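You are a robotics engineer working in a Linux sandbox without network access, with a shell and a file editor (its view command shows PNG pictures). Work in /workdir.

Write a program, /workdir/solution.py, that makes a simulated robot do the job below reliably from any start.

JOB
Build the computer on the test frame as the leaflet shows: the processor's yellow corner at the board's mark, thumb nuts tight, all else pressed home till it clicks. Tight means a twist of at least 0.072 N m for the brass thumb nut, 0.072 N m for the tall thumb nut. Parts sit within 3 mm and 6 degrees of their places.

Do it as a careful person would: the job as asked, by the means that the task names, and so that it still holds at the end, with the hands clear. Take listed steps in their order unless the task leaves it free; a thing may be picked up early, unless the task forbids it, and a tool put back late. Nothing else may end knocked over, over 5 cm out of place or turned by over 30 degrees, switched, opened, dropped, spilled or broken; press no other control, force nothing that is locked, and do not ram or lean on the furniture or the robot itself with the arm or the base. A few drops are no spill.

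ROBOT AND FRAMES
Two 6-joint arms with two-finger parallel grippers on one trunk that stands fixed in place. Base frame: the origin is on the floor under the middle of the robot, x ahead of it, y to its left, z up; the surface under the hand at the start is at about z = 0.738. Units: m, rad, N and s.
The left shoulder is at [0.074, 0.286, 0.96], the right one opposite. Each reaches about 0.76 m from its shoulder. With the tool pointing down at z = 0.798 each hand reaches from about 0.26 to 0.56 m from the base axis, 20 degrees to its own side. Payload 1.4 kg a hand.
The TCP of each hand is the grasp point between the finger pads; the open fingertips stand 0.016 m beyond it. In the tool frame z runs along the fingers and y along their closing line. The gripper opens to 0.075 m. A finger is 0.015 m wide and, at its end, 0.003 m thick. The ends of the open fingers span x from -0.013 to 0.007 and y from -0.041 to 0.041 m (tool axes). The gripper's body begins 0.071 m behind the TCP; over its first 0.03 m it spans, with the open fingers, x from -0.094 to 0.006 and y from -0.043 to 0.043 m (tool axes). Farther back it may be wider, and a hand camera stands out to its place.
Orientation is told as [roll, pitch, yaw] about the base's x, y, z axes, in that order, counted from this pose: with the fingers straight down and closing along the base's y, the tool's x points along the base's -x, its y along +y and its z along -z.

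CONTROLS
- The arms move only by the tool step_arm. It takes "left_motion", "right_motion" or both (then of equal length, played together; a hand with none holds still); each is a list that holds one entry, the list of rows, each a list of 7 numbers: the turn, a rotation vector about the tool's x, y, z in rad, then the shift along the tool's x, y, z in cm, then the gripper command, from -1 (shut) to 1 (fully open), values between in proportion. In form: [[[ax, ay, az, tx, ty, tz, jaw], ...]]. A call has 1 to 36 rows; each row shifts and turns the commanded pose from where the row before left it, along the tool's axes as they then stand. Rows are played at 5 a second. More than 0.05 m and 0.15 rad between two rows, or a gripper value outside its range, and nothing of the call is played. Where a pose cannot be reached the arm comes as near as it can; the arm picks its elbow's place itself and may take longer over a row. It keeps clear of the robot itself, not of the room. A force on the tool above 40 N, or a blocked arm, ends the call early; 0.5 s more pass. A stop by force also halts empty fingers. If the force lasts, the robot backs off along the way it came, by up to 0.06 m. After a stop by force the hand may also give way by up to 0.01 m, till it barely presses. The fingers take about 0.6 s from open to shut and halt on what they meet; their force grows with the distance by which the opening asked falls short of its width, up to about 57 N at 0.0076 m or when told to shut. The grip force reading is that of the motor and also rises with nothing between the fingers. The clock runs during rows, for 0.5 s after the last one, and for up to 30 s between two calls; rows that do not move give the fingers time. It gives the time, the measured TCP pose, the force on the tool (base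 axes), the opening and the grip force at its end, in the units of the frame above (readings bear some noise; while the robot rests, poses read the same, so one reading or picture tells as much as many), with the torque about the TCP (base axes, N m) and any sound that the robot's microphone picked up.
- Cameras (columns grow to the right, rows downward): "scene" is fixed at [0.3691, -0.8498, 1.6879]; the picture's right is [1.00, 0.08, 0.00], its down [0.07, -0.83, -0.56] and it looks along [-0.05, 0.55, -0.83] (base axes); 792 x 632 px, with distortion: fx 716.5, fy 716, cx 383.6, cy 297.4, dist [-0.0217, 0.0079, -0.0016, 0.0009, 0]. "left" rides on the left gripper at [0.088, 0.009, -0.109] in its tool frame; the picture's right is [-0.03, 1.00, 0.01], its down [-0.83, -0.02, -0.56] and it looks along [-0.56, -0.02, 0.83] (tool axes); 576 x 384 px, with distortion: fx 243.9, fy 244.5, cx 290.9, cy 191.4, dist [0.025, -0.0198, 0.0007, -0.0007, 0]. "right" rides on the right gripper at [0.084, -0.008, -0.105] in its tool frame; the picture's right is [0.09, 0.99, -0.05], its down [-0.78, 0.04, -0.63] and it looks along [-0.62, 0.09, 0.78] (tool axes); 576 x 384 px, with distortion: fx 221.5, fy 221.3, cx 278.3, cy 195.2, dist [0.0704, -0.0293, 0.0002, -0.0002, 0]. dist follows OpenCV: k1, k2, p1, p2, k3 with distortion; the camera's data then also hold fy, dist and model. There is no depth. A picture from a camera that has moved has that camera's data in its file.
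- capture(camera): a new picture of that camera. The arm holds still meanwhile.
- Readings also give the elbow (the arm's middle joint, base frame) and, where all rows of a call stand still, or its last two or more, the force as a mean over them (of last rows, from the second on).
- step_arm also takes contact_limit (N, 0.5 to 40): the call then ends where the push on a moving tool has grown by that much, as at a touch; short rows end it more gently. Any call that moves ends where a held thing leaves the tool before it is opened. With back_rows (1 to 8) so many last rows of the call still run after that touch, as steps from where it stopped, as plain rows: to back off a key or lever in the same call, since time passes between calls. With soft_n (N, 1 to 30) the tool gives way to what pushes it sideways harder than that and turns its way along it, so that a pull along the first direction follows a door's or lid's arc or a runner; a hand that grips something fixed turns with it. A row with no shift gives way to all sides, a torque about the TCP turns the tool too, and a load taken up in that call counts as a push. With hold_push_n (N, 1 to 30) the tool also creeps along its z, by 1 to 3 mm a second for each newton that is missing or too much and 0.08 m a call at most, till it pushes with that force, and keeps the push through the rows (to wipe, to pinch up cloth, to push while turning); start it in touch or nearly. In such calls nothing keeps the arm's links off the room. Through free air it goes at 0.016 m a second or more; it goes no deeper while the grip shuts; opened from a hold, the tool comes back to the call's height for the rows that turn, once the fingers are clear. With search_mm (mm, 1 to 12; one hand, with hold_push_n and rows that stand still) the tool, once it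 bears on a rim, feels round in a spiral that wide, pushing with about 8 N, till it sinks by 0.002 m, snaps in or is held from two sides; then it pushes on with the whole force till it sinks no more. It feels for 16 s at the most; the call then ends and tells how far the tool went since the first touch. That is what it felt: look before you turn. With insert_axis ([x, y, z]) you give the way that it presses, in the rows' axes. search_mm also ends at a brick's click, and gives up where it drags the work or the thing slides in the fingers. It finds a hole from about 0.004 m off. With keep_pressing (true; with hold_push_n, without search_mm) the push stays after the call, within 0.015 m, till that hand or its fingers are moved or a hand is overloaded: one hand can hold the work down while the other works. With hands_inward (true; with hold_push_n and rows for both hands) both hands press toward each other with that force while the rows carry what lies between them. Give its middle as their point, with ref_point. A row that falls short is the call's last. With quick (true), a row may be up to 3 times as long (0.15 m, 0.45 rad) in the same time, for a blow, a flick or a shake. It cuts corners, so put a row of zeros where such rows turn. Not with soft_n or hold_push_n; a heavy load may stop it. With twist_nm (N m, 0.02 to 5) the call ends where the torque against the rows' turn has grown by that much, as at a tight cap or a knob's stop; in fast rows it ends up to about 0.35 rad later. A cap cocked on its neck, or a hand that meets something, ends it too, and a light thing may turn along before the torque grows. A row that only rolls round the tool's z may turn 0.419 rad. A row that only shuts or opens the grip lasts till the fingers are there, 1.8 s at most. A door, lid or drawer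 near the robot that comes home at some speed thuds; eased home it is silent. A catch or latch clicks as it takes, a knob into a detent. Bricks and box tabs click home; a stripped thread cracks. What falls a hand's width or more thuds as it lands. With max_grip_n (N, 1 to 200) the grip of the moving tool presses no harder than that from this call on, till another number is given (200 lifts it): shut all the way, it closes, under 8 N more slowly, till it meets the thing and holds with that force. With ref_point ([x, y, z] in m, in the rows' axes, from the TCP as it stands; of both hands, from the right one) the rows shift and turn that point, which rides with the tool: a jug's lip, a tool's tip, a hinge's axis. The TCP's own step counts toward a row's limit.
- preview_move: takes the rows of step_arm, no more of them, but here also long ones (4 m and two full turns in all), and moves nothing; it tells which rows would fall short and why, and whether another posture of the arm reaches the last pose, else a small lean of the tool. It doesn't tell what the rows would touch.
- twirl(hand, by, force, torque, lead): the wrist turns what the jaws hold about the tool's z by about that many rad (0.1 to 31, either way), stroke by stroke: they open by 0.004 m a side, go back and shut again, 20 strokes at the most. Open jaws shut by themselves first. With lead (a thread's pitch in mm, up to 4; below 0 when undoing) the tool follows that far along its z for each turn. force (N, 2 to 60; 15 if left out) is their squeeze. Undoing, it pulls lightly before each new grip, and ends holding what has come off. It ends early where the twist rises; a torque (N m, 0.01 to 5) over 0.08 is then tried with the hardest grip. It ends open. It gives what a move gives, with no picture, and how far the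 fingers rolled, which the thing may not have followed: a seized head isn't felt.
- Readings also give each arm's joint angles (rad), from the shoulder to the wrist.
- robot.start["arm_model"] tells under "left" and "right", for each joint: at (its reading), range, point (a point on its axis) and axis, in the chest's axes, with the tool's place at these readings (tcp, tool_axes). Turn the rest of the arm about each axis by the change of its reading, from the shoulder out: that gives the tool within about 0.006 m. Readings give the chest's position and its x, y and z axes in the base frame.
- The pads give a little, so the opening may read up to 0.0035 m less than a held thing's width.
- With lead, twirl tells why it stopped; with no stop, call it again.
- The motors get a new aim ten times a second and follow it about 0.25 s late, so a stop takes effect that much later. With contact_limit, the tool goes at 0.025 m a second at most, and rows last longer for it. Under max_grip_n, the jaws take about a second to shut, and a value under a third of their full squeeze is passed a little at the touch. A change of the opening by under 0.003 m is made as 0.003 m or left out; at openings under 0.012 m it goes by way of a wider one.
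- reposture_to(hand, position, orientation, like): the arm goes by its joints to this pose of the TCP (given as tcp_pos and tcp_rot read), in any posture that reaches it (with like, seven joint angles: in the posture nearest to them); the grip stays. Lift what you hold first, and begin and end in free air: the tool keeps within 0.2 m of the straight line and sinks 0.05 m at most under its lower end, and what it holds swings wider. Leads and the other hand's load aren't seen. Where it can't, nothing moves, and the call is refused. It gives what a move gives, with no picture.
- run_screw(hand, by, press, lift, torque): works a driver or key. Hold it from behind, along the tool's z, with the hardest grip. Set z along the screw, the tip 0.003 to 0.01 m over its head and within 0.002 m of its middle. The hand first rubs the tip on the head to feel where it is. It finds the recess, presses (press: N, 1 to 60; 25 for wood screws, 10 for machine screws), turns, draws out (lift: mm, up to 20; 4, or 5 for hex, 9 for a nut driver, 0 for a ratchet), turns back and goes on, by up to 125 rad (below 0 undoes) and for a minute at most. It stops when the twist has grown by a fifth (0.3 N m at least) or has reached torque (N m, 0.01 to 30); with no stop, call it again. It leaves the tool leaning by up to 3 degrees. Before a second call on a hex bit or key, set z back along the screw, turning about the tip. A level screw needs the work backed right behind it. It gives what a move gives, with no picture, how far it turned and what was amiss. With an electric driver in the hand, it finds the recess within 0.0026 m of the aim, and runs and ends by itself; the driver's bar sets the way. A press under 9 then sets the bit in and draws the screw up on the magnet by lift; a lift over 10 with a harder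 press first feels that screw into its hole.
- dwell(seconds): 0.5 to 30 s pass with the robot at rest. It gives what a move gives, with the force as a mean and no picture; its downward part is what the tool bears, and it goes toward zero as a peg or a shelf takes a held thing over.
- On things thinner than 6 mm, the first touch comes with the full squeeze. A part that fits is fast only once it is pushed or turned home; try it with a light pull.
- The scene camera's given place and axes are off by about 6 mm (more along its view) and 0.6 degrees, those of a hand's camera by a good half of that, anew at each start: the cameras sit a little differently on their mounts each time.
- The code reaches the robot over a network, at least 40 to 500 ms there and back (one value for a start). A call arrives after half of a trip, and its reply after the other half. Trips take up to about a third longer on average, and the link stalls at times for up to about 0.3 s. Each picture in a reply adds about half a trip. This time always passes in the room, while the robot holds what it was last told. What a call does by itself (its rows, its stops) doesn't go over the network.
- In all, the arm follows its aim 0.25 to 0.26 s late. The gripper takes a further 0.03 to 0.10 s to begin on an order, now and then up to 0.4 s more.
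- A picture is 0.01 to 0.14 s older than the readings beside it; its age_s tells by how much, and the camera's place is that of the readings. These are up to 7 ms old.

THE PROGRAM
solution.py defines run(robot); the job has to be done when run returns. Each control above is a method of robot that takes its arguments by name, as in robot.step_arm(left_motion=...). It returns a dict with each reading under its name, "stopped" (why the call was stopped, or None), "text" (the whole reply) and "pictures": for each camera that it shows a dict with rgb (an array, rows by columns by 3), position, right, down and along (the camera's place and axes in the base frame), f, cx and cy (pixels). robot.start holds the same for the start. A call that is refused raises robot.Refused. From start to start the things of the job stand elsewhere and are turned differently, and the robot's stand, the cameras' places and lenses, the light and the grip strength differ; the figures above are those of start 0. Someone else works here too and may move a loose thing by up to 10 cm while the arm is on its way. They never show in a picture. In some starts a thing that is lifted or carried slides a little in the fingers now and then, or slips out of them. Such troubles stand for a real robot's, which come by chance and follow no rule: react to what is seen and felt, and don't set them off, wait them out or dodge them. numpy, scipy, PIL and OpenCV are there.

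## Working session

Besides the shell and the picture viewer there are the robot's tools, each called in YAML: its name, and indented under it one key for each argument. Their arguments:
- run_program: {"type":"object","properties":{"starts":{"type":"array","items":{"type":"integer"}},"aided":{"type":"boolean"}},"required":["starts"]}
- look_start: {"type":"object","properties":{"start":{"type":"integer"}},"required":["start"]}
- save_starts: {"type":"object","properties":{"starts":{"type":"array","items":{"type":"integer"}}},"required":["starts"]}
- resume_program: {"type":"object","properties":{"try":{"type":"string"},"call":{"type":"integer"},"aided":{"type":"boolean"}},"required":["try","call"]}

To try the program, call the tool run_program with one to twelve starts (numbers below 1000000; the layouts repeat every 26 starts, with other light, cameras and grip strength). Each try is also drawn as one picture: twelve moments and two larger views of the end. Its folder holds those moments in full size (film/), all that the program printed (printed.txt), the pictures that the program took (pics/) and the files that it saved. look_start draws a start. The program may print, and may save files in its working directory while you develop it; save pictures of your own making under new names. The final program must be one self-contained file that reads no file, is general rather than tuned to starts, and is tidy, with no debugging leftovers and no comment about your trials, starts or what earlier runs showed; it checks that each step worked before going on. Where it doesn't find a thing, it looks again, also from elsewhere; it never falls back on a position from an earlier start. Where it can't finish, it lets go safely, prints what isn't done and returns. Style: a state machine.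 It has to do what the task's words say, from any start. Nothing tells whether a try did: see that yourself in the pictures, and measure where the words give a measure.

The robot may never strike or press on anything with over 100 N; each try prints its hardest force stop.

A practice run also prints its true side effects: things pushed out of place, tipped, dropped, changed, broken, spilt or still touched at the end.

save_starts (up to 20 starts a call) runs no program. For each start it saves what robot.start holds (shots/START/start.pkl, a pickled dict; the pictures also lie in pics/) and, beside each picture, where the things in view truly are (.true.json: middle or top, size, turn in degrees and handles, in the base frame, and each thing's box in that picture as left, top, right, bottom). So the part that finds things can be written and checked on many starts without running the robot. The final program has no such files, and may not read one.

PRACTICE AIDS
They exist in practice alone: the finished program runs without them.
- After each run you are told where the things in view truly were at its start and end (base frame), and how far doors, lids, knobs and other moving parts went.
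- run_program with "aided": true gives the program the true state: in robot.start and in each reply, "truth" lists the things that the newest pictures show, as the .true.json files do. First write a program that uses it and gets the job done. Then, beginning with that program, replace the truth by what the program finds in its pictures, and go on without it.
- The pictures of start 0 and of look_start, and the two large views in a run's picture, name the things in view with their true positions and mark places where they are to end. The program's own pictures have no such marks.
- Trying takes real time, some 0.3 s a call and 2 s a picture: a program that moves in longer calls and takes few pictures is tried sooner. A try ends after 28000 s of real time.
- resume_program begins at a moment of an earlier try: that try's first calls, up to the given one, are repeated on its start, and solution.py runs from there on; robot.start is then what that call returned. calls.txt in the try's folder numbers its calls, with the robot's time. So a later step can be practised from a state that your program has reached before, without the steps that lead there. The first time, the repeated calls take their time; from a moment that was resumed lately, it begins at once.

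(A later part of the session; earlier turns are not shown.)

run_program:
  starts: [23,0,6]
  aided: true

```text
start 23: the program crashed; ended at 6 s after 8 calls; force stops 0; side effects: none; picture: runs/008_start23/film.png
truly, at the start (base frame, m): test frame middle [0.469, 0.077, 0.752], turned -2.0 degrees; mainboard middle [0.554, 0.351, 0.75], turned 7.0 degrees; processor middle [0.398, -0.119, 0.748], turned 99.0 degrees; heat sink middle [0.715, -0.247, 0.752], turned 69.0 degrees; brass thumb nut middle [0.338, 0.227, 0.74], turned 171.0 degrees; brass thumb nut middle [0.403, 0.423, 0.74], turned -65.0 degrees; brass thumb nut middle [0.342, -0.202, 0.74], turned 95.0 degrees; brass thumb nut middle [0.513, 0.463, 0.74], turned -157.0 degrees; storage module middle [0.41, -0.397, 0.741], turned 39.0 degrees; tall thumb nut middle [0.404, -0.252, 0.74], turned 62.0 degrees; tall thumb nut middle [0.363, 0.347, 0.74], turned -6.0 degrees; cooling fan middle [0.31, -0.298, 0.741], turned -76.0 degrees; fan guard middle [0.429, -0.326, 0.739], turned 144.0 degrees; memory module middle [0.553, -0.212, 0.754], turned 79.0 degrees; memory module middle [0.605, -0.218, 0.754], turned -113.0 degrees; network card middle [0.496, -0.064, 0.739], turned -23.0 degrees
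truly, at the end (base frame, m): test frame middle [0.469, 0.077, 0.752], turned -2.0 degrees; mainboard middle [0.554, 0.351, 0.75], turned 7.0 degrees; processor middle [0.398, -0.119, 0.748], turned 99.0 degrees; heat sink middle [0.715, -0.247, 0.752], turned 69.0 degrees; brass thumb nut middle [0.403, 0.423, 0.74], turned -65.0 degrees; brass thumb nut middle [0.342, -0.202, 0.74], turned 95.0 degrees; brass thumb nut middle [0.513, 0.463, 0.74], turned -157.0 degrees; storage module middle [0.41, -0.397, 0.741], turned 39.0 degrees; tall thumb nut middle [0.404, -0.252, 0.74], turned 62.0 degrees; cooling fan middle [0.31, -0.298, 0.741], turned -76.0 degrees; fan guard middle [0.429, -0.326, 0.739], turned 144.0 degrees; memory module middle [0.553, -0.212, 0.754], turned 79.0 degrees; memory module middle [0.605, -0.218, 0.754], turned -113.0 degrees; network card middle [0.496, -0.064, 0.739], turned -23.0 degrees; yellow boot stick middle [0.522, -0.238, 0.76], turned -113.0 degrees; chip carrier middle [0.399, -0.117, 0.74], turned -87.0 degrees
Traceback (most recent call last):
  File "solution.py", line 17, in run
    b.play(h,[fk(h,v[3]+s*.04)]*2+[v[0]]*2); b.snap(h,'b')
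    ~~~~~~^^^^^^^^^^^^^^^^^^^^^^^^^^^^^^^^^
  File "/workdir/dev/base0.py", line 54, in play
    s.r=s.robot.step_arm(**{h+'_motion':[rows[i:i+36]]},**kw)
        ~~~~~~~~~~~~~~~~^^^^^^^^^^^^^^^^^^^^^^^^^^^^^^^^^^^^^
Refused: row 1 steps farther than a row can; nothing moved

start 0: the program crashed; ended at 6 s after 8 calls; force stops 0; side effects: none; picture: runs/008_start0/film.png
truly, at the start (base frame, m): test frame middle [0.433, -0.068, 0.756], turned 169.0 degrees; mainboard middle [0.434, 0.176, 0.753], turned -168.0 degrees; processor middle [0.358, -0.302, 0.751], turned -99.0 degrees; heat sink middle [0.452, -0.297, 0.755], turned -5.0 degrees; brass thumb nut middle [0.326, 0.064, 0.744], turned 63.0 degrees; brass thumb nut middle [0.294, -0.306, 0.744], turned 75.0 degrees; brass thumb nut middle [0.389, 0.335, 0.744], turned -174.0 degrees; brass thumb nut middle [0.474, 0.305, 0.744], turned 100.0 degrees; storage module middle [0.282, -0.41, 0.745], turned -71.0 degrees; tall thumb nut middle [0.32, 0.138, 0.744], turned -120.0 degrees; tall thumb nut middle [0.282, -0.499, 0.744], turned -125.0 degrees; cooling fan middle [0.382, -0.452, 0.745], turned -2.0 degrees; fan guard middle [0.316, -0.597, 0.743], turned -63.0 degrees; memory module middle [0.593, -0.36, 0.757], turned 90.0 degrees; memory module middle [0.624, -0.36, 0.757], turned 90.0 degrees; network card middle [0.466, -0.438, 0.743], turned -18.0 degrees
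truly, at the end (base frame, m): test frame middle [0.433, -0.068, 0.756], turned 169.0 degrees; mainboard middle [0.434, 0.176, 0.753], turned -168.0 degrees; processor middle [0.358, -0.302, 0.751], turned -99.0 degrees; heat sink middle [0.452, -0.297, 0.755], turned -5.0 degrees; brass thumb nut middle [0.326, 0.064, 0.744], turned 63.0 degrees; brass thumb nut middle [0.294, -0.306, 0.744], turned 75.0 degrees; brass thumb nut middle [0.389, 0.335, 0.744], turned -174.0 degrees; brass thumb nut middle [0.474, 0.305, 0.744], turned 100.0 degrees; storage module middle [0.282, -0.41, 0.745], turned -71.0 degrees; tall thumb nut middle [0.32, 0.138, 0.744], turned -120.0 degrees; tall thumb nut middle [0.282, -0.499, 0.744], turned -125.0 degrees; cooling fan middle [0.382, -0.452, 0.745], turned -2.0 degrees; fan guard middle [0.316, -0.597, 0.743], turned -63.0 degrees; memory module middle [0.593, -0.36, 0.757], turned 90.0 degrees; memory module middle [0.624, -0.36, 0.757], turned 90.0 degrees; network card middle [0.466, -0.438, 0.743], turned -18.0 degrees
Traceback (most recent call last):
  File "solution.py", line 17, in run
    b.play(h,[fk(h,v[3]+s*.04)]*2+[v[0]]*2); b.snap(h,'b')
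    ~~~~~~^^^^^^^^^^^^^^^^^^^^^^^^^^^^^^^^^
  File "/workdir/dev/base0.py", line 54, in play
    s.r=s.robot.step_arm(**{h+'_motion':[rows[i:i+36]]},**kw)
        ~~~~~~~~~~~~~~~~^^^^^^^^^^^^^^^^^^^^^^^^^^^^^^^^^^^^^
Refused: row 1 steps farther than a row can; nothing moved

start 6: the program crashed; ended at 28 s after 28 calls; force stops 0; side effects: none; picture: runs/008_start6/film.png
truly, at the start (base frame, m): test frame middle [0.456, 0.007, 0.766], turned 38.0 degrees; mainboard middle [0.498, 0.291, 0.764], turned -114.0 degrees; processor middle [0.409, -0.463, 0.761], turned -84.0 degrees; heat sink middle [0.68, -0.316, 0.766], turned -75.0 degrees; brass thumb nut middle [0.338, 0.143, 0.755], turned -166.0 degrees; brass thumb nut middle [0.375, 0.195, 0.755], turned -108.0 degrees; brass thumb nut middle [0.367, 0.291, 0.755], turned 96.0 degrees; brass thumb nut middle [0.215, -0.322, 0.755], turned 112.0 degrees; storage module middle [0.282, -0.407, 0.756], turned 78.0 degrees; tall thumb nut middle [0.252, -0.331, 0.755], turned 63.0 degrees; tall thumb nut middle [0.532, 0.425, 0.755], turned -149.0 degrees; cooling fan middle [0.37, -0.136, 0.756], turned -22.0 degrees; fan guard middle [0.281, -0.183, 0.754], turned -59.0 degrees; memory module middle [0.531, -0.258, 0.768], turned -108.0 degrees; memory module middle [0.561, -0.268, 0.768], turned 72.0 degrees; network card middle [0.418, -0.3, 0.753], turned 33.0 degrees
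truly, at the end (base frame, m): test frame middle [0.456, 0.007, 0.766], turned 38.0 degrees; mainboard middle [0.498, 0.291, 0.764], turned -114.0 degrees; processor middle [0.409, -0.463, 0.761], turned -84.0 degrees; heat sink middle [0.68, -0.316, 0.766], turned -75.0 degrees; brass thumb nut middle [0.338, 0.143, 0.755], turned -166.0 degrees; brass thumb nut middle [0.375, 0.195, 0.755], turned -108.0 degrees; brass thumb nut middle [0.367, 0.291, 0.755], turned 96.0 degrees; brass thumb nut middle [0.215, -0.322, 0.755], turned 112.0 degrees; storage module middle [0.282, -0.407, 0.756], turned 78.0 degrees; tall thumb nut middle [0.252, -0.331, 0.755], turned 63.0 degrees; tall thumb nut middle [0.532, 0.425, 0.755], turned -149.0 degrees; cooling fan middle [0.37, -0.136, 0.756], turned -22.0 degrees; fan guard middle [0.281, -0.183, 0.754], turned -59.0 degrees; memory module middle [0.531, -0.258, 0.768], turned -108.0 degrees; memory module middle [0.561, -0.268, 0.768], turned 72.0 degrees; network card middle [0.418, -0.3, 0.753], turned 33.0 degrees
Traceback (most recent call last):
  File "solution.py", line 17, in run
    b.play(h,[fk(h,v[3]+s*.04)]*2+[v[0]]*2); b.snap(h,'b')
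    ~~~~~~^^^^^^^^^^^^^^^^^^^^^^^^^^^^^^^^^
  File "/workdir/dev/base0.py", line 54, in play
    s.r=s.robot.step_arm(**{h+'_motion':[rows[i:i+36]]},**kw)
        ~~~~~~~~~~~~~~~~^^^^^^^^^^^^^^^^^^^^^^^^^^^^^^^^^^^^^
Refused: row 1 steps farther than a row can; nothing moved
```

```bash
cd /workdir && ls -la . dev src tools && ls runs | tail -20 && cat solution.py && cat dev/base0.py
```

```text
.:
total 44
drwxr-xr-x 10 agent agent 4096 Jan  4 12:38 .
drwxr-xr-x 22 root  root  4096 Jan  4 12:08 ..
drwxr-xr-x  3 agent agent 4096 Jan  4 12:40 dev
drwxr-xr-x  2 agent agent 4096 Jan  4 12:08 pics
drwxr-xr-x 11 agent agent 4096 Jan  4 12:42 runs
drwxr-xr-x 31 agent agent 4096 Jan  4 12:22 shots
-rw-r--r--  1 agent agent  791 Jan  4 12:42 solution.py
drwxr-xr-x  2 agent agent 4096 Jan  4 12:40 src
drwxr-xr-x  3 agent agent 4096 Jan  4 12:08 start0
drwxr-xr-x  3 agent agent 4096 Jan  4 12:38 tools
drwxr-xr-x  2 agent agent 4096 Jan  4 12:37 v

dev:
total 36
drwxr-xr-x  3 agent agent 4096 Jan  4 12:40 .
drwxr-xr-x 10 agent agent 4096 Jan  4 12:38 ..
drwxr-xr-x  2 agent agent 4096 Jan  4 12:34 __pycache__
-rw-r--r--  1 agent agent 7711 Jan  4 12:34 base0.py
-rw-r--r--  1 agent agent  178 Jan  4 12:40 core.py
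-rw-r--r--  1 agent agent 3282 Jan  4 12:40 mfit.py
-rw-r--r--  1 agent agent 5953 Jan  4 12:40 pmodels.py

src:
total 32
drwxr-xr-x  2 agent agent  4096 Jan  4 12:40 .
drwxr-xr-x 10 agent agent  4096 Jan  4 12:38 ..
-rw-r--r--  1 agent agent  1966 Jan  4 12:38 a_geometry.py
-rw-r--r--  1 agent agent  5365 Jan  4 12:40 b_solids.py
-rw-r--r--  1 agent agent 10454 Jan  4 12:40 d_vision.py

tools:
total 32
drwxr-xr-x  3 agent agent 4096 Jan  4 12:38 .
drwxr-xr-x 10 agent agent 4096 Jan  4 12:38 ..
drwxr-xr-x  2 agent agent 4096 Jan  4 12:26 __pycache__
-rw-r--r--  1 agent agent 1476 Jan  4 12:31 draw.py
-rw-r--r--  1 agent agent  584 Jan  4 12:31 lv.py
-rw-r--r--  1 agent agent  726 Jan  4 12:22 mont.py
-rw-r--r--  1 agent agent 1207 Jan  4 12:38 ortho.py
-rw-r--r--  1 agent agent  333 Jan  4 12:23 truth.py
003_start5
004_start5
005_start23
006_start23
007_start23
007_start5
008_start0
008_start23
008_start6
import sys; sys.path[:0]=['/workdir/dev','/workdir/tools']
from base0 import *
def run(robot):
    b=Bot(robot); rng=np.random.default_rng(1)
    TT=robot.start['truth']; B=tboxes(TT); h='left'
    c=np.array([t for t in TT if t['name']=='mainboard'][0]['centre'])
    b.joint('right',pose(FLIP,(.3,-.4,1.0)))
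    V=[]
    for d in (.17,.22,.28,.35): V+=views(b,h,c,[d],B,leans=range(-30,46,15),clear=.04)
    V=[v for v in V if v[1][2]<-.45 and np.hypot(*(v[0][:2,3]-BASE[h][:2]))<np.hypot(*(c[:2]-BASE[h][:2]))+.05]
    for k in range(50):
        v=V[rng.integers(len(V))]
        if not hop(b,h,v[0],.03): continue
        b.snap(h,'a')
        if k%4==0:
            for s in (1,-1):
                b.play(h,[fk(h,v[3]+s*.04)]*2+[v[0]]*2); b.snap(h,'b')
    b.save(); print('\n'*2000)
"""early exploration helpers"""
import numpy as np, pickle, time
from scipy.spatial.transform import Rotation
np.set_printoptions(precision=4,suppress=True,linewidth=170)
FLIP=np.diag([-1.,1,-1])
def rx(a): return Rotation.from_rotvec([a,0,0]).as_matrix()
def ry(a): return Rotation.from_rotvec([0,a,0]).as_matrix()
def rz(a): return Rotation.from_rotvec([0,0,a]).as_matrix()
def pose(R=None,p=(0,0,0)):
    T=np.eye(4)
    if R is not None: T[:3,:3]=R
    T[:3,3]=p; return T
def inv(T): return pose(T[:3,:3].T,-T[:3,:3].T@T[:3,3])
def rotvec(R): return Rotation.from_matrix(R[:3,:3]).as_rotvec()
BASE={'left':np.array([.06,.3,.96]),'right':np.array([.06,-.3,.96])}
LO=np.array([-2.58,-1.536,.035-np.pi/2,-1.536-np.pi/2,-1.536,-2.059]); HI=np.array([2.58,2.059,3.054-np.pi/2,1.536-np.pi/2,1.536,2.059])
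def links(h,q):
    out=[];T=pose(rz(q[0]),BASE[h]);out.append(T)
    for R,p in ((ry(q[1]),(.02,0,0)),(ry(q[2]),(0,0,.264)),(ry(q[3]),(.245,0,.06)),(rx(q[4]),(0,0,-.074)),(rz(q[5]),(0,0,0)),(FLIP,(-.044,0,-.1663))):
        T=T@pose(R,p);out.append(T)
    return out
def fk(h,q): return links(h,q)[-1]
def ik(h,T,margin=0.03):
    W=T[:3,3]+T[:3,:3]@[-.044,0,-.1663]-BASE[h]
    a1=np.arctan2(W[1],W[0])
    M=rz(-a1)@T[:3,:3]@FLIP
    a5=np.arcsin(-M[1,2]); p=np.arctan2(M[0,2],M[2,2]); a6=np.arctan2(M[1,0],M[1,1])
    x=np.hypot(W[0],W[1])-.02+.074*np.sin(p); z=W[2]+.074*np.cos(p)
    L1,L2=.264,np.hypot(.245,.06); c=(x*x+z*z-L1*L1-L2*L2)/(2*L1*L2)
    if abs(c)>0.985: return None
    e=np.arccos(c)
    a2=np.arctan2(x,z)-np.arctan2(L2*np.sin(e),L1+L2*np.cos(e))
    a3=e-np.arctan2(.245,.06)
    q=np.array([a1,a2,a3,p-a2-a3,a5,a6])
    if np.any(q<LO+margin) or np.any(q>HI-margin): return None
    return q
def readq(h,r):
    q=np.array(r[h+'_joint angles'])[[0,1,3,4,5,6]]-np.array([0,0,1,1,1,0])*np.pi/2
    return q*([-1,1,1,1,1,1] if h=='left' else [1,1,1,1,-1,-1])
def readT(h,r): return pose(Rotation.from_euler('xyz',r[h+'_tcp_rot']).as_matrix()@FLIP,r[h+'_tcp_pos'])
def camT(p):
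    u,_,v=np.linalg.svd(np.c_[p['right'],p['down'],p['along']]); return pose(u@v,p['position'])
class Bot:
    def __init__(s,robot):
        s.robot=robot; s.r=robot.start; s.cmd={h:readT(h,s.r) for h in BASE}; s.jaw={h:1. for h in BASE}
        s.log=[]
        s.mount={h:inv(s.cmd[h])@camT(robot.capture(camera=h)['pictures'][h]) for h in BASE}
    def T(s,h): return readT(h,s.r)
    def play(s,h,Ts,**kw):
        rows=[];c=s.cmd[h]
        for T in Ts:
            D=inv(c)@T; rows.append([*map(float,rotvec(D)),*map(float,D[:3,3]*100),float(s.jaw[h])]); c=T
        for i in range(0,len(rows),36):
            s.r=s.robot.step_arm(**{h+'_motion':[rows[i:i+36]]},**kw)
            if s.r['stopped']:
                print('STOP',s.r['stopped']); s.cmd[h]=s.T(h); return False
        s.cmd[h]=c; return True
    def line(s,h,T,step=.04,**kw):
        A=s.cmd[h]; D=inv(A)@T; w=rotvec(D)
        n=int(max(np.linalg.norm(D[:3,3])/step,np.linalg.norm(w)/.13))+1
        return s.play(h,[A@pose(Rotation.from_rotvec(w*k/n).as_matrix(),D[:3,3]*k/n) for k in range(1,n+1)],**kw)
    def joint(s,h,T):
        q0=ik(h,s.cmd[h],-.2); q1=ik(h,T,0)
        if q0 is None: q0=readq(h,s.r)
        for n in range(1,200):
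            Ts=[fk(h,q0+(q1-q0)*k/n) for k in range(n+1)]
            if all(np.linalg.norm((inv(a)@b)[:3,3])<.04 and np.linalg.norm(rotvec(inv(a)@b))<.13 for a,b in zip(Ts,Ts[1:])): break
        return s.play(h,Ts[1:])
    def snap(s,cam,tag=''):
        r=s.robot.capture(camera=cam); p=r['pictures'][cam]
        s.log.append(dict(tag=tag,cam=cam,pic=p,r={k:v for k,v in s.r.items() if k!='pictures'},cmd=dict(s.cmd),truth=r.get('truth')))
        return p
    def save(s,name='log.pkl'): pickle.dump(s.log,open(name,'wb'))
    def err(s,h):
        T=s.T(h); C=s.cmd[h]; return np.r_[(T[:3,3]-C[:3,3])*1000,np.degrees(rotvec(T[:3,:3]@C[:3,:3].T))].round(2)
def hand_pts(b,h):
    P=[(x,y,z) for x in(-.013,.007) for y in(-.041,.041) for z in(.016,)]+[(x,y,-.071) for x in(-.094,.006) for y in(-.05,.05)]
    c=b.mount[h][:3,3]
    P+=[c+d for d in np.r_[np.eye(3),-np.eye(3)]*.02]
    return np.array(P)
def views(b,h,target,dists,zmin,pix=(0,-.3),leans=range(-30,61,15),rolls=(-30,0,30)):
    out=[];P=hand_pts(b,h)
    for yaw in range(0,360,15):
      for lean in leans:
        for roll in rolls:
          R=rz(np.radians(yaw))@ry(-np.radians(lean))@rx(np.radians(roll))@FLIP
          C=pose(R)@b.mount[h]; d=C[:3,:3]@np.r_[pix,1]; d/=np.linalg.norm(d)
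          for dist in dists:
            T=pose(R,np.array(target)-d*dist-C[:3,3])
            if (P@R.T+T[:3,3])[:,2].min()<zmin or d[2]>-.15: continue
            q=ik(h,T,.06)
            if q is None: continue
            out.append((T,d,dist,q)); break
    return out
def spread(V,n):
    if not V: return []
    sel=[min(V,key=lambda v:v[1][2]+v[2])]
    while len(sel)<n:
        sel.append(max(V,key=lambda v:min(np.linalg.norm(v[1]-s[1]) for s in sel)-2*v[2]))
    return sorted(sel,key=lambda v:v[3][5])
def hop(b,h,T,up=.05):
    def raised(T):
        for u in (up,up/2,0):
          for back in (0,.03,.06):
            r=T[:3,3]-BASE[h]; r[2]=0; r/=np.linalg.norm(r)
            U=pose(None,np.array([0,0,u])-r*back)@T
            if ik(h,U) is not None: return U
        return T
    b.joint(h,raised(b.cmd[h])); b.joint(h,raised(T)); b.joint(h,T)
def hand_pts(b,h):
    P=[]
    for z in np.arange(-.1,.017,.008):
        for x in np.linspace(max(-.095,-.012+(z-.016)*1.1),.008,6):
            for y in (-.045,.045) if z>-.06 else (-.05,0,.05): P.append((x,y,z))
    c=b.mount[h][:3,3]+[.006,0,-.008]
    P+=[c+d for d in np.r_[np.eye(3),-np.eye(3)]*.016]
    return np.array(P)
def gap(P,boxes):
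    g=9
    for c,R,half in boxes:
        d=np.abs((P-c)@R)-half; g=min(g,(np.linalg.norm(np.maximum(d,0),axis=1)+np.minimum(d.max(1),0)).min())
    return g
def tboxes(TT):
    B=[(np.array([.04,0,.823]),np.eye(3),np.array([.14,.45,.035])),(np.array([.5,0,TT[0]['foot_top_z'][0]-.1]),np.eye(3),np.array([2,2,.1]))]
    for t in TT:
        s=np.array(t['size'])/2
        if t['tilt']>45: s=np.array([s.max(),s.max(),.007])
        B.append((np.array(t['centre']),rz(np.radians(t['yaw'])),s))
    return B
def views(b,h,target,dists,boxes,pix=(0,-.25),leans=range(-30,61,15),rolls=(-30,0,30),clear=.018):
    out=[];P=hand_pts(b,h)
    for yaw in range(0,360,20):
      for lean in leans:
        for roll in rolls:
          R=rz(np.radians(yaw))@ry(-np.radians(lean))@rx(np.radians(roll))@FLIP
          for px in (pix,(0,-.5)):
           C=pose(R)@b.mount[h]; d=C[:3,:3]@np.r_[px,1]; d/=np.linalg.norm(d)
           for dist in dists:
            T=pose(R,np.array(target)-d*dist-C[:3,3])
            q=ik(h,T,.08)
            if q is None or d[2]>-.1: continue
            if gap(P@R.T+T[:3,3],boxes)<clear: continue
            out.append((T,d,dist,q)); break
    return out
def toq7(h,q):
    q=q*([-1,1,1,1,1,1] if h=='left' else [1,1,1,1,-1,-1])+np.array([0,0,1,1,1,0])*np.pi/2
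    return [float(v) for v in np.r_[q[:2],0,q[2:]]]
def repost(b,h,T):
    b.r=b.robot.reposture_to(hand=h,position=[float(v) for v in T[:3,3]],orientation=[float(v) for v in Rotation.from_matrix(T[:3,:3]@FLIP).as_euler('xyz')],like=toq7(h,ik(h,T,-1)))
    b.cmd[h]=T
def hop(b,h,T,up=.05):
    def raised(T):
        for u in (up,up/2,0):
          for back in (0,.03,.06):
            r=T[:3,3]-BASE[h]; r[2]=0; r/=np.linalg.norm(r)
            U=pose(None,np.array([0,0,u])-r*back)@T
            if ik(h,U) is not None: return U
        return T
    for U in (raised(b.cmd[h]),raised(T),T):
        try: t0=b.r['clock']; repost(b,h,U)
        except b.robot.Refused as e: print('refused',e); return False
    return True
```

```bash
cd /workdir && cat src/*.py && cat dev/core.py
```

```text
import itertools

import cv2
import numpy as np
from scipy.spatial.transform import Rotation

# ---------------------------------------------------------------------------------------------
# Poses
# ---------------------------------------------------------------------------------------------

MM = 1e-3
DEG = np.pi / 180
UP = np.array([0.0, 0.0, 1.0])


def turn(axis, angle):
    """Pose(s) turned about the x (0), y (1) or z (2) axis."""
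    angle = np.asarray(angle, float)
    T = np.tile(np.eye(4), angle.shape + (1, 1))
    i, j = (axis + 1) % 3, (axis + 2) % 3
    T[..., i, i] = T[..., j, j] = np.cos(angle)
    T[..., j, i] = np.sin(angle)
    T[..., i, j] = -T[..., j, i]
    return T


def shift(offset):
    """Pose(s) shifted by a vector."""
    offset = np.asarray(offset, float)
    T = np.tile(np.eye(4), offset.shape[:-1] + (1, 1))
    T[..., :3, 3] = offset
    return T


def pose(axes, place):
    T = shift(place)
    T[..., :3, :3] = axes
    return T


def inverse(T):
    axes = np.swapaxes(T[..., :3, :3], -1, -2)
    return pose(axes, -(axes @ T[..., :3, 3:])[..., 0])


def apply(T, points):
    """Points (n x 3) carried by pose(s) T."""
    return points @ np.swapaxes(T[..., :3, :3], -1, -2) + T[..., None, :3, 3]


def from_twist(twist):
    """Pose from a rotation vector followed by a shift."""
    return pose(cv2.Rodrigues(np.array(twist[:3], float))[0], twist[3:])


def to_twist(T):
    return np.concatenate([Rotation.from_matrix(T[..., :3, :3]).as_rotvec(), T[..., :3, 3]], -1)


def skew(v):
    return np.array([[0, -v[2], v[1]], [v[2], 0, -v[0]], [-v[1], v[0], 0]])


def adjoint(T):
    """Matrix that takes a small twist in T's own axes to the axes in which T is given."""
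    A = np.zeros((6, 6))
    A[:3, :3] = A[3:, 3:] = T[:3, :3]
    A[3:, :3] = skew(T[:3, 3]) @ T[:3, :3]
    return A


def norm(v):
    return np.sqrt(np.sum(np.square(v), -1))


def unit(v):
    return v / np.maximum(norm(v), 1e-12)[..., None]


# ---------------------------------------------------------------------------------------------
# Shapes made of convex solids, and what a ray meets on them
# ---------------------------------------------------------------------------------------------

# Material: log brightness against the table, log red/green, log blue/green; then their spreads.
PALETTE = {
    "table": (0.0, 0.18, -0.35, 0.30, 0.04, 0.06),
    "green": (-0.65, -0.85, -0.35, 0.35, 0.35, 0.12),
    "black": (-1.30, 0.00, 0.00, 0.45, 0.08, 0.12),
    "slate": (-0.75, -0.03, 0.10, 0.35, 0.08, 0.10),
    "white": (0.10, 0.02, 0.00, 0.30, 0.07, 0.09),
    "grey": (-0.15, 0.00, 0.04, 0.30, 0.07, 0.09),
    "steel": (-0.20, 0.02, -0.03, 0.55, 0.10, 0.14),
    "mirror": (-0.45, -0.10, -0.20, 0.55, 0.35, 0.20),
    "yellow": (0.00, 0.28, -1.10, 0.35, 0.10, 0.35),
    "brass": (-0.40, 0.35, -1.20, 0.50, 0.13, 0.40),
    "copper": (-0.50, 0.70, -0.75, 0.55, 0.20, 0.28),
    "red": (-0.70, 0.85, -0.10, 0.35, 0.25, 0.12),
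    "blue": (-0.55, -0.45, 0.50, 0.35, 0.25, 0.18),
    "finger": (-1.00, 0.03, -0.05, 0.40, 0.08, 0.12),
}
MATERIAL = {name: k for k, name in enumerate(PALETTE)}


class Solid:
    """Convex body between two rings of corners (mm)."""

    def __init__(self, lower, upper, material, smooth=False):
        self.corners = np.vstack([lower, upper]) * MM
        self.material, self.smooth = material, smooth

    def faces(self):
        n = len(self.corners) // 2
        sides = [[k, (k + 1) % n, n + (k + 1) % n, n + k] for k in range(n)]
        return sides + [list(range(n)), list(range(n, 2 * n))]

    def edges(self):
        """Rows of two corners, the two faces that meet there, and whether the edge is sharp."""
        n = len(self.corners) // 2
        for k in range(n):
            yield k, (k + 1) % n, k, n, True
            yield n + k, n + (k + 1) % n, k, n + 1, True
            yield k, n + k, k, (k - 1) % n, not self.smooth


def prism(outline, z, material):
    rings = [[(x, y, level) for x, y in outline] for level in z]
    return Solid(*rings, material)


def box(x, y, z, material):
    """Each of x, y and z is a range, or a half size about zero."""
    x, y, z = ((-v, v) if np.isscalar(v) else v for v in (x, y, z))
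    return prism([(x[0], y[0]), (x[1], y[0]), (x[1], y[1]), (x[0], y[1])], z, material)


def rod(x, y, radius, z, material, sides=12):
    """Upright cylinder, or a cone where two radii are given."""
    angles = np.arange(sides) * 2 * np.pi / sides
    rings = [[(x + r * np.cos(a), y + r * np.sin(a), level) for a in angles]
             for r, level in zip(np.broadcast_to(radius, 2), z)]
    return Solid(*rings, material, smooth=True)


def about(middle, half):
    return middle - half, middle + half


class Shape:
    """The faces and edges of several solids, laid out for casting many rays at once."""

    def __init__(self, solids):
        self.solids = solids
        planes, owner, ends, sides, sharp = [], [], [], [], []
        for number, solid in enumerate(solids):
            first, middle = len(planes), solid.corners.mean(0)
            for face in solid.faces():
                ring = solid.corners[face]
                normal = unit(np.cross(ring - ring[0], np.roll(ring, -1, 0) - ring[0]).sum(0))
                normal *= np.sign(normal @ (ring.mean(0) - middle))
                planes.append([*normal, normal @ ring.mean(0)])
                owner.append(number)
            for a, b, one, other, is_sharp in solid.edges():
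                ends.append(solid.corners[[a, b]])
                sides.append([first + one, first + other])
                sharp.append(is_sharp)
        self.normals, self.offsets = np.array(planes)[:, :3], np.array(planes)[:, 3]
        self.owner = np.array(owner)
        self.material = np.array([MATERIAL[s.material] for s in solids])[self.owner]
        self.ends, self.sides, self.sharp = np.array(ends), np.array(sides), np.array(sharp)
        self.corners = np.vstack([s.corners for s in solids])
        self.low, self.high = self.corners.min(0), self.corners.max(0)
        self.middle = (self.low + self.high) / 2
        self.radius = norm(self.corners - self.middle).max()

    def cast(self, eye, rays):
        """Nearness (1 / distance in ray lengths, 0 for a miss) and number of the face each ray meets."""
        room = self.offsets - self.normals @ eye
        front = room < 0
        count = len(self.solids)
        usable = (np.bincount(self.owner[front], minlength=count) > 0)[self.owner]
        scaled = (self.normals / np.where(abs(room) < 1e-9, 1e-9, room)[:, None]).astype(np.float32)
        rays = rays.astype(np.float32)
        fronts, backs = np.flatnonzero(front), np.flatnonzero(~front & usable)
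        if not len(fronts) or not len(rays):
            return np.zeros(len(rays)), np.zeros(len(rays), int)
        groups = [np.flatnonzero(np.diff(self.owner[f], prepend=-1)) for f in (fronts, backs)]
        crossing = rays @ scaled[fronts].T
        enter = np.minimum.reduceat(crossing, groups[0], axis=1)
        leave = np.maximum.reduceat(rays @ scaled[backs].T, groups[1], axis=1)
        enter[enter <= np.maximum(leave, 0)] = 0
        nearest = self.owner[fronts[groups[0]]][enter.argmax(1)]
        crossing[self.owner[fronts] != nearest[:, None]] = np.inf
        return enter.max(1), fronts[crossing.argmin(1)]


# ---------------------------------------------------------------------------------------------
# Pictures, and fitting a shape's edges to them
# ---------------------------------------------------------------------------------------------

def colour_features(rgb):
    r, g, b = np.moveaxis(np.log(np.maximum(rgb, 0) + np.float32(8)), -1, 0)
    return np.stack([np.log(np.maximum(rgb, 0).mean(-1) + np.float32(8)), r - g, b - g], -1)


class View:
    """An undistorted picture. Poses handed to its methods are in the camera's axes."""

    def __init__(self, picture):
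        self.focal = np.array([picture["f"], picture["fy"]])
        self.centre = np.array([picture["cx"], picture["cy"]])
        self.size = np.array(picture["rgb"].shape[1::-1])
        lens = np.array([[self.focal[0], 0, self.centre[0]], [0, self.focal[1], self.centre[1]], [0, 0, 1]])
        u, v = cv2.initUndistortRectifyMap(lens, np.array(picture["dist"]), None, lens,
                                           tuple(map(int, self.size)), cv2.CV_32FC1)
        self.rgb = cv2.remap(picture["rgb"].astype(np.float32), u, v, cv2.INTER_CUBIC,
                             borderMode=cv2.BORDER_REPLICATE)
        self.valid = (u > 3) & (v > 4) & (u < self.size[0] - 4) & (v < self.size[1] - 4)
        self.palette = np.array(list(PALETTE.values()), np.float32)

    def project(self, points):
        return points[..., :2] / np.maximum(points[..., 2:], 1e-3) * self.focal + self.centre

    def rays(self, pixels):
        flat = (pixels - self.centre) / self.focal
        return np.concatenate([flat, np.ones_like(flat[..., :1])], -1)

    def cells(self, pixels):
        """Row and column indices of pixels, kept within the picture."""
        whole = np.clip(pixels + 0.5, 0, self.size - 1).astype(int)
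        return whole[..., 1], whole[..., 0]

    def sample(self, pixels):
        return cv2.remap(self.rgb, pixels.astype(np.float32), None, cv2.INTER_LINEAR,
                         borderMode=cv2.BORDER_REPLICATE)

    def likeness(self, features, material):
        """Log likelihood of colours under a material, against a colour that may be anything."""
        entry = self.palette[material]
        distance = np.square((features - entry[..., :3]) / entry[..., 3:]).sum(-1)
        return np.log(0.12 / entry[..., 3:].prod(-1)) - 4 * np.log1p(distance / 5)

    def cast(self, bodies, pixels):
        """For each pixel: which of the (shape, pose) bodies shows there (-1: none), its face and material."""
        rays = self.rays(pixels.reshape(-1, 2))
        nearest, body = np.zeros(len(rays)), np.full(len(rays), -1)
        face, material = np.zeros(len(rays), int), np.zeros(len(rays), int)
        directions = unit(rays)
        for number, (shape, T) in enumerate(bodies):
            middle = T[:3, :3] @ shape.middle + T[:3, 3]
            near = np.flatnonzero(middle @ middle - np.square(directions @ middle) < shape.radius ** 2)
            if len(near):
                nearness, met = shape.cast(inverse(T)[:3, 3], rays[near] @ T[:3, :3])
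                nearer = nearness > nearest[near]
                k = near[nearer]
                nearest[k], body[k], face[k] = nearness[nearer], number, met[nearer]
                material[k] = shape.material[met[nearer]]
        return tuple(a.reshape(pixels.shape[:-1]) for a in (body, face, material))


class Outline:
    """Points on the edges of a shape that show in a view, each with the picture's edges near it."""

    def __init__(self, view, shape, T, others, reach, limit=450):
        self.view = view
        self.spread_points(shape, T, limit)
        if len(self.points):
            self.keep_clear_points(shape, T, others)
        if len(self.points):
            self.find_edges(reach)

    def select(self, keep):
        for name in ("points", "pixels", "normals", "edge", "along"):
            setattr(self, name, getattr(self, name)[keep])

    def spread_points(self, shape, T, limit):
        view = self.view
        front = (shape.normals @ inverse(T)[:3, 3] > shape.offsets)[shape.sides]
        edges = np.flatnonzero((front.any(1) & shape.sharp) | (front[:, 0] != front[:, 1]))
        ends = apply(T, shape.ends[edges])
        ahead = ends[:, :, 2].min(1) > 0.01
        edges, ends = edges[ahead], ends[ahead]
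        spans = np.diff(view.project(ends), axis=1)[:, 0]
        lengths = np.minimum(norm(spans), 500)
        total = np.cumsum(lengths)
        self.spacing = max(1.5, lengths.sum() / (2 * limit))
        stations = np.arange(self.spacing / 2, lengths.sum(), self.spacing)
        k = np.minimum(np.searchsorted(total, stations), len(edges) - 1)
        share = 1 - (total[k] - stations) / lengths[k]
        self.along = share * ends[k, 0, 2] / (share * ends[k, 0, 2] + (1 - share) * ends[k, 1, 2])
        self.edge = edges[k]
        a, b = shape.ends[self.edge, 0], shape.ends[self.edge, 1]
        self.points = a + (b - a) * self.along[:, None]
        self.pixels = view.project(apply(T, self.points))
        self.normals = unit(spans[k]) @ np.array([[0, 1.0], [-1.0, 0]])
        self.select(view.valid[view.cells(self.pixels)])

    def keep_clear_points(self, shape, T, others):
        """Drop points that are hidden, lie on a seam, or have another edge right beside them."""
        probes = self.pixels[:, None] + np.array([-1.9, -0.15, 0.15, 1.9])[:, None] * self.normals[:, None]
        body, face, material = self.view.cast([(shape, T), *others], probes)
        face = np.where(body == 0, face, 0)
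        own = (body == 0) & (shape.owner[face] == shape.owner[shape.sides[self.edge, :1]])
        alike = material[:, 1] == material[:, 2]
        flush = (body[:, 1] == body[:, 2]) & ((shape.normals[face[:, 1]] * shape.normals[face[:, 2]]).sum(1) > 0.8)
        clean = (material[:, 0] == material[:, 1]) & (material[:, 2] == material[:, 3])
        broad = (face[:, 0] == face[:, 1]) & (face[:, 2] == face[:, 3])
        keep = (own[:, 1] | own[:, 2]) & clean & ~(alike & (flush | ~broad))
        self.select(keep)
        self.materials = material[keep, 1:3]
        self.outward = own[keep, 1].astype(float) - own[keep, 2]
        self.trust = np.where(alike[keep] | (self.materials == MATERIAL["mirror"]).any(1), 0.25, 1.0)

    def find_edges(self, reach):
        """The few likeliest edges across each point: their offsets (px) and how well they suit."""
        view = self.view
        offsets = np.arange(-int(reach) - 3, int(reach) + 4)
        line = self.pixels[:, None] + offsets[:, None] * self.normals[:, None]
        beside = (self.normals @ np.array([[0, 1.0], [-1.0, 0]]))[:, None]
        rgb = (view.sample(line - beside) + view.sample(line) + view.sample(line + beside)) / 3
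        slope = norm(rgb[:, 2:] - rgb[:, :-2])
        before, here, after = slope[:, :-2], slope[:, 1:-1], slope[:, 2:]
        features = colour_features(rgb)
        one, other = (view.likeness(features, self.materials[:, k, None]) for k in (0, 1))
        leaning = np.clip(one - other, -3, 3)
        suits = 1 / (1 + np.exp(leaning[:, 4:] - leaning[:, :-4]))
        for side in (one[:, :-4], other[:, 4:]):
            suits *= 0.3 + 0.7 / (1 + np.exp(-side - 1))
        contrast = here / (rgb[:, 2:-2].mean(-1) + 25)
        merit = suits * contrast ** 2 / (contrast ** 2 + 0.15 ** 2) * ((here >= before) & (here > after))
        place = offsets[2:-2] + np.clip(0.5 * (after - before) / np.maximum(2 * here - before - after, 1e-6), -1, 1)
        best = np.argsort(-merit, axis=1)[:, :4]
        self.offsets, self.merit = np.take_along_axis(place, best, 1), np.take_along_axis(merit, best, 1)

    def pull(self, T, blur):
        """How far the picture's edges lie from the points at pose T (px), and how sure each is."""
        moved = ((self.view.project(apply(T, self.points)) - self.pixels) * self.normals).sum(1)
        misses = self.offsets - moved[:, None]
        votes = self.merit * np.exp(-0.5 * np.square(misses / blur))
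        total = votes.sum(1)
        return (votes * misses).sum(1) / (total + 1e-9), total / (total + 0.15)

    def motion(self, T):
        """Pixels that each point moves across its edge for a twist of the shape in its own axes."""
        seen = apply(T, self.points)
        across = self.normals * self.view.focal / seen[:, 2:]
        direction = np.c_[across, -(across * seen[:, :2]).sum(1) / seen[:, 2]] @ T[:3, :3]
        return np.c_[np.cross(self.points, direction), direction]

    def weights(self, sure):
        """Points on one edge err together, so a long edge counts for little more than a short one."""
        company = np.minimum(np.bincount(self.edge, sure)[self.edge], 50 / self.spacing)
        return sure * self.trust / (0.3 ** 2 + company * 0.2 ** 2)

    def equations(self, T, blur):
        """Normal equations for a twist of the pose. The outline as a whole may look a little fat or thin."""
        miss, sure = self.pull(T, blur)
        rows = np.c_[self.motion(T), self.outward]
        weighted = rows.T * self.weights(sure) / max(1.0, blur)
        H, g = weighted @ rows, weighted @ miss
        link = H[:6, 6] / (H[6, 6] + 1 / 0.2 ** 2)
        return H[:6, :6] - np.outer(link, H[6, :6]), g[:6] - link * g[6]

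    def agreement(self, T):
        """Share of the outline that the picture bears out."""
        return float(self.pull(T, 0.8)[1] @ self.trust / (self.trust.sum() + 2))


class Fit:
    """Pose of a shape in a view, refined from a guess with a given spread (covariance of its twist)."""

    def __init__(self, view, shape, guess, spread, others=(), reaches=(8, 4, 2)):
        self.pose, self.information, self.quality, self.length = guess, np.zeros((6, 6)), 0.0, 0.0
        self.gradient = np.zeros(6)
        prior = np.linalg.inv(spread)
        for reach in reaches:
            self.outline = Outline(view, shape, self.pose, others, reach, 450 if reach < 4 else 250)
            if len(self.outline.points) < 6:
                return
            for blur in np.geomspace(0.6 * reach, max(0.2 * reach, 0.6), 5):
                H, g = self.outline.equations(self.pose, blur)
                step = np.linalg.solve(H + prior, g - prior @ to_twist(inverse(guess) @ self.pose))
                self.pose = self.pose @ from_twist(step)
        self.information, self.gradient = H, g - H @ step
        self.quality = self.outline.agreement(self.pose)
        self.length = self.outline.trust.sum() * self.outline.spacing
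import glob as _g
for _f in sorted(_g.glob('/workdir/src/[a-z]_*.py')):
    exec(compile(open(_f).read(),_f,'exec'))
np.set_printoptions(precision=4,suppress=True,linewidth=170)
```

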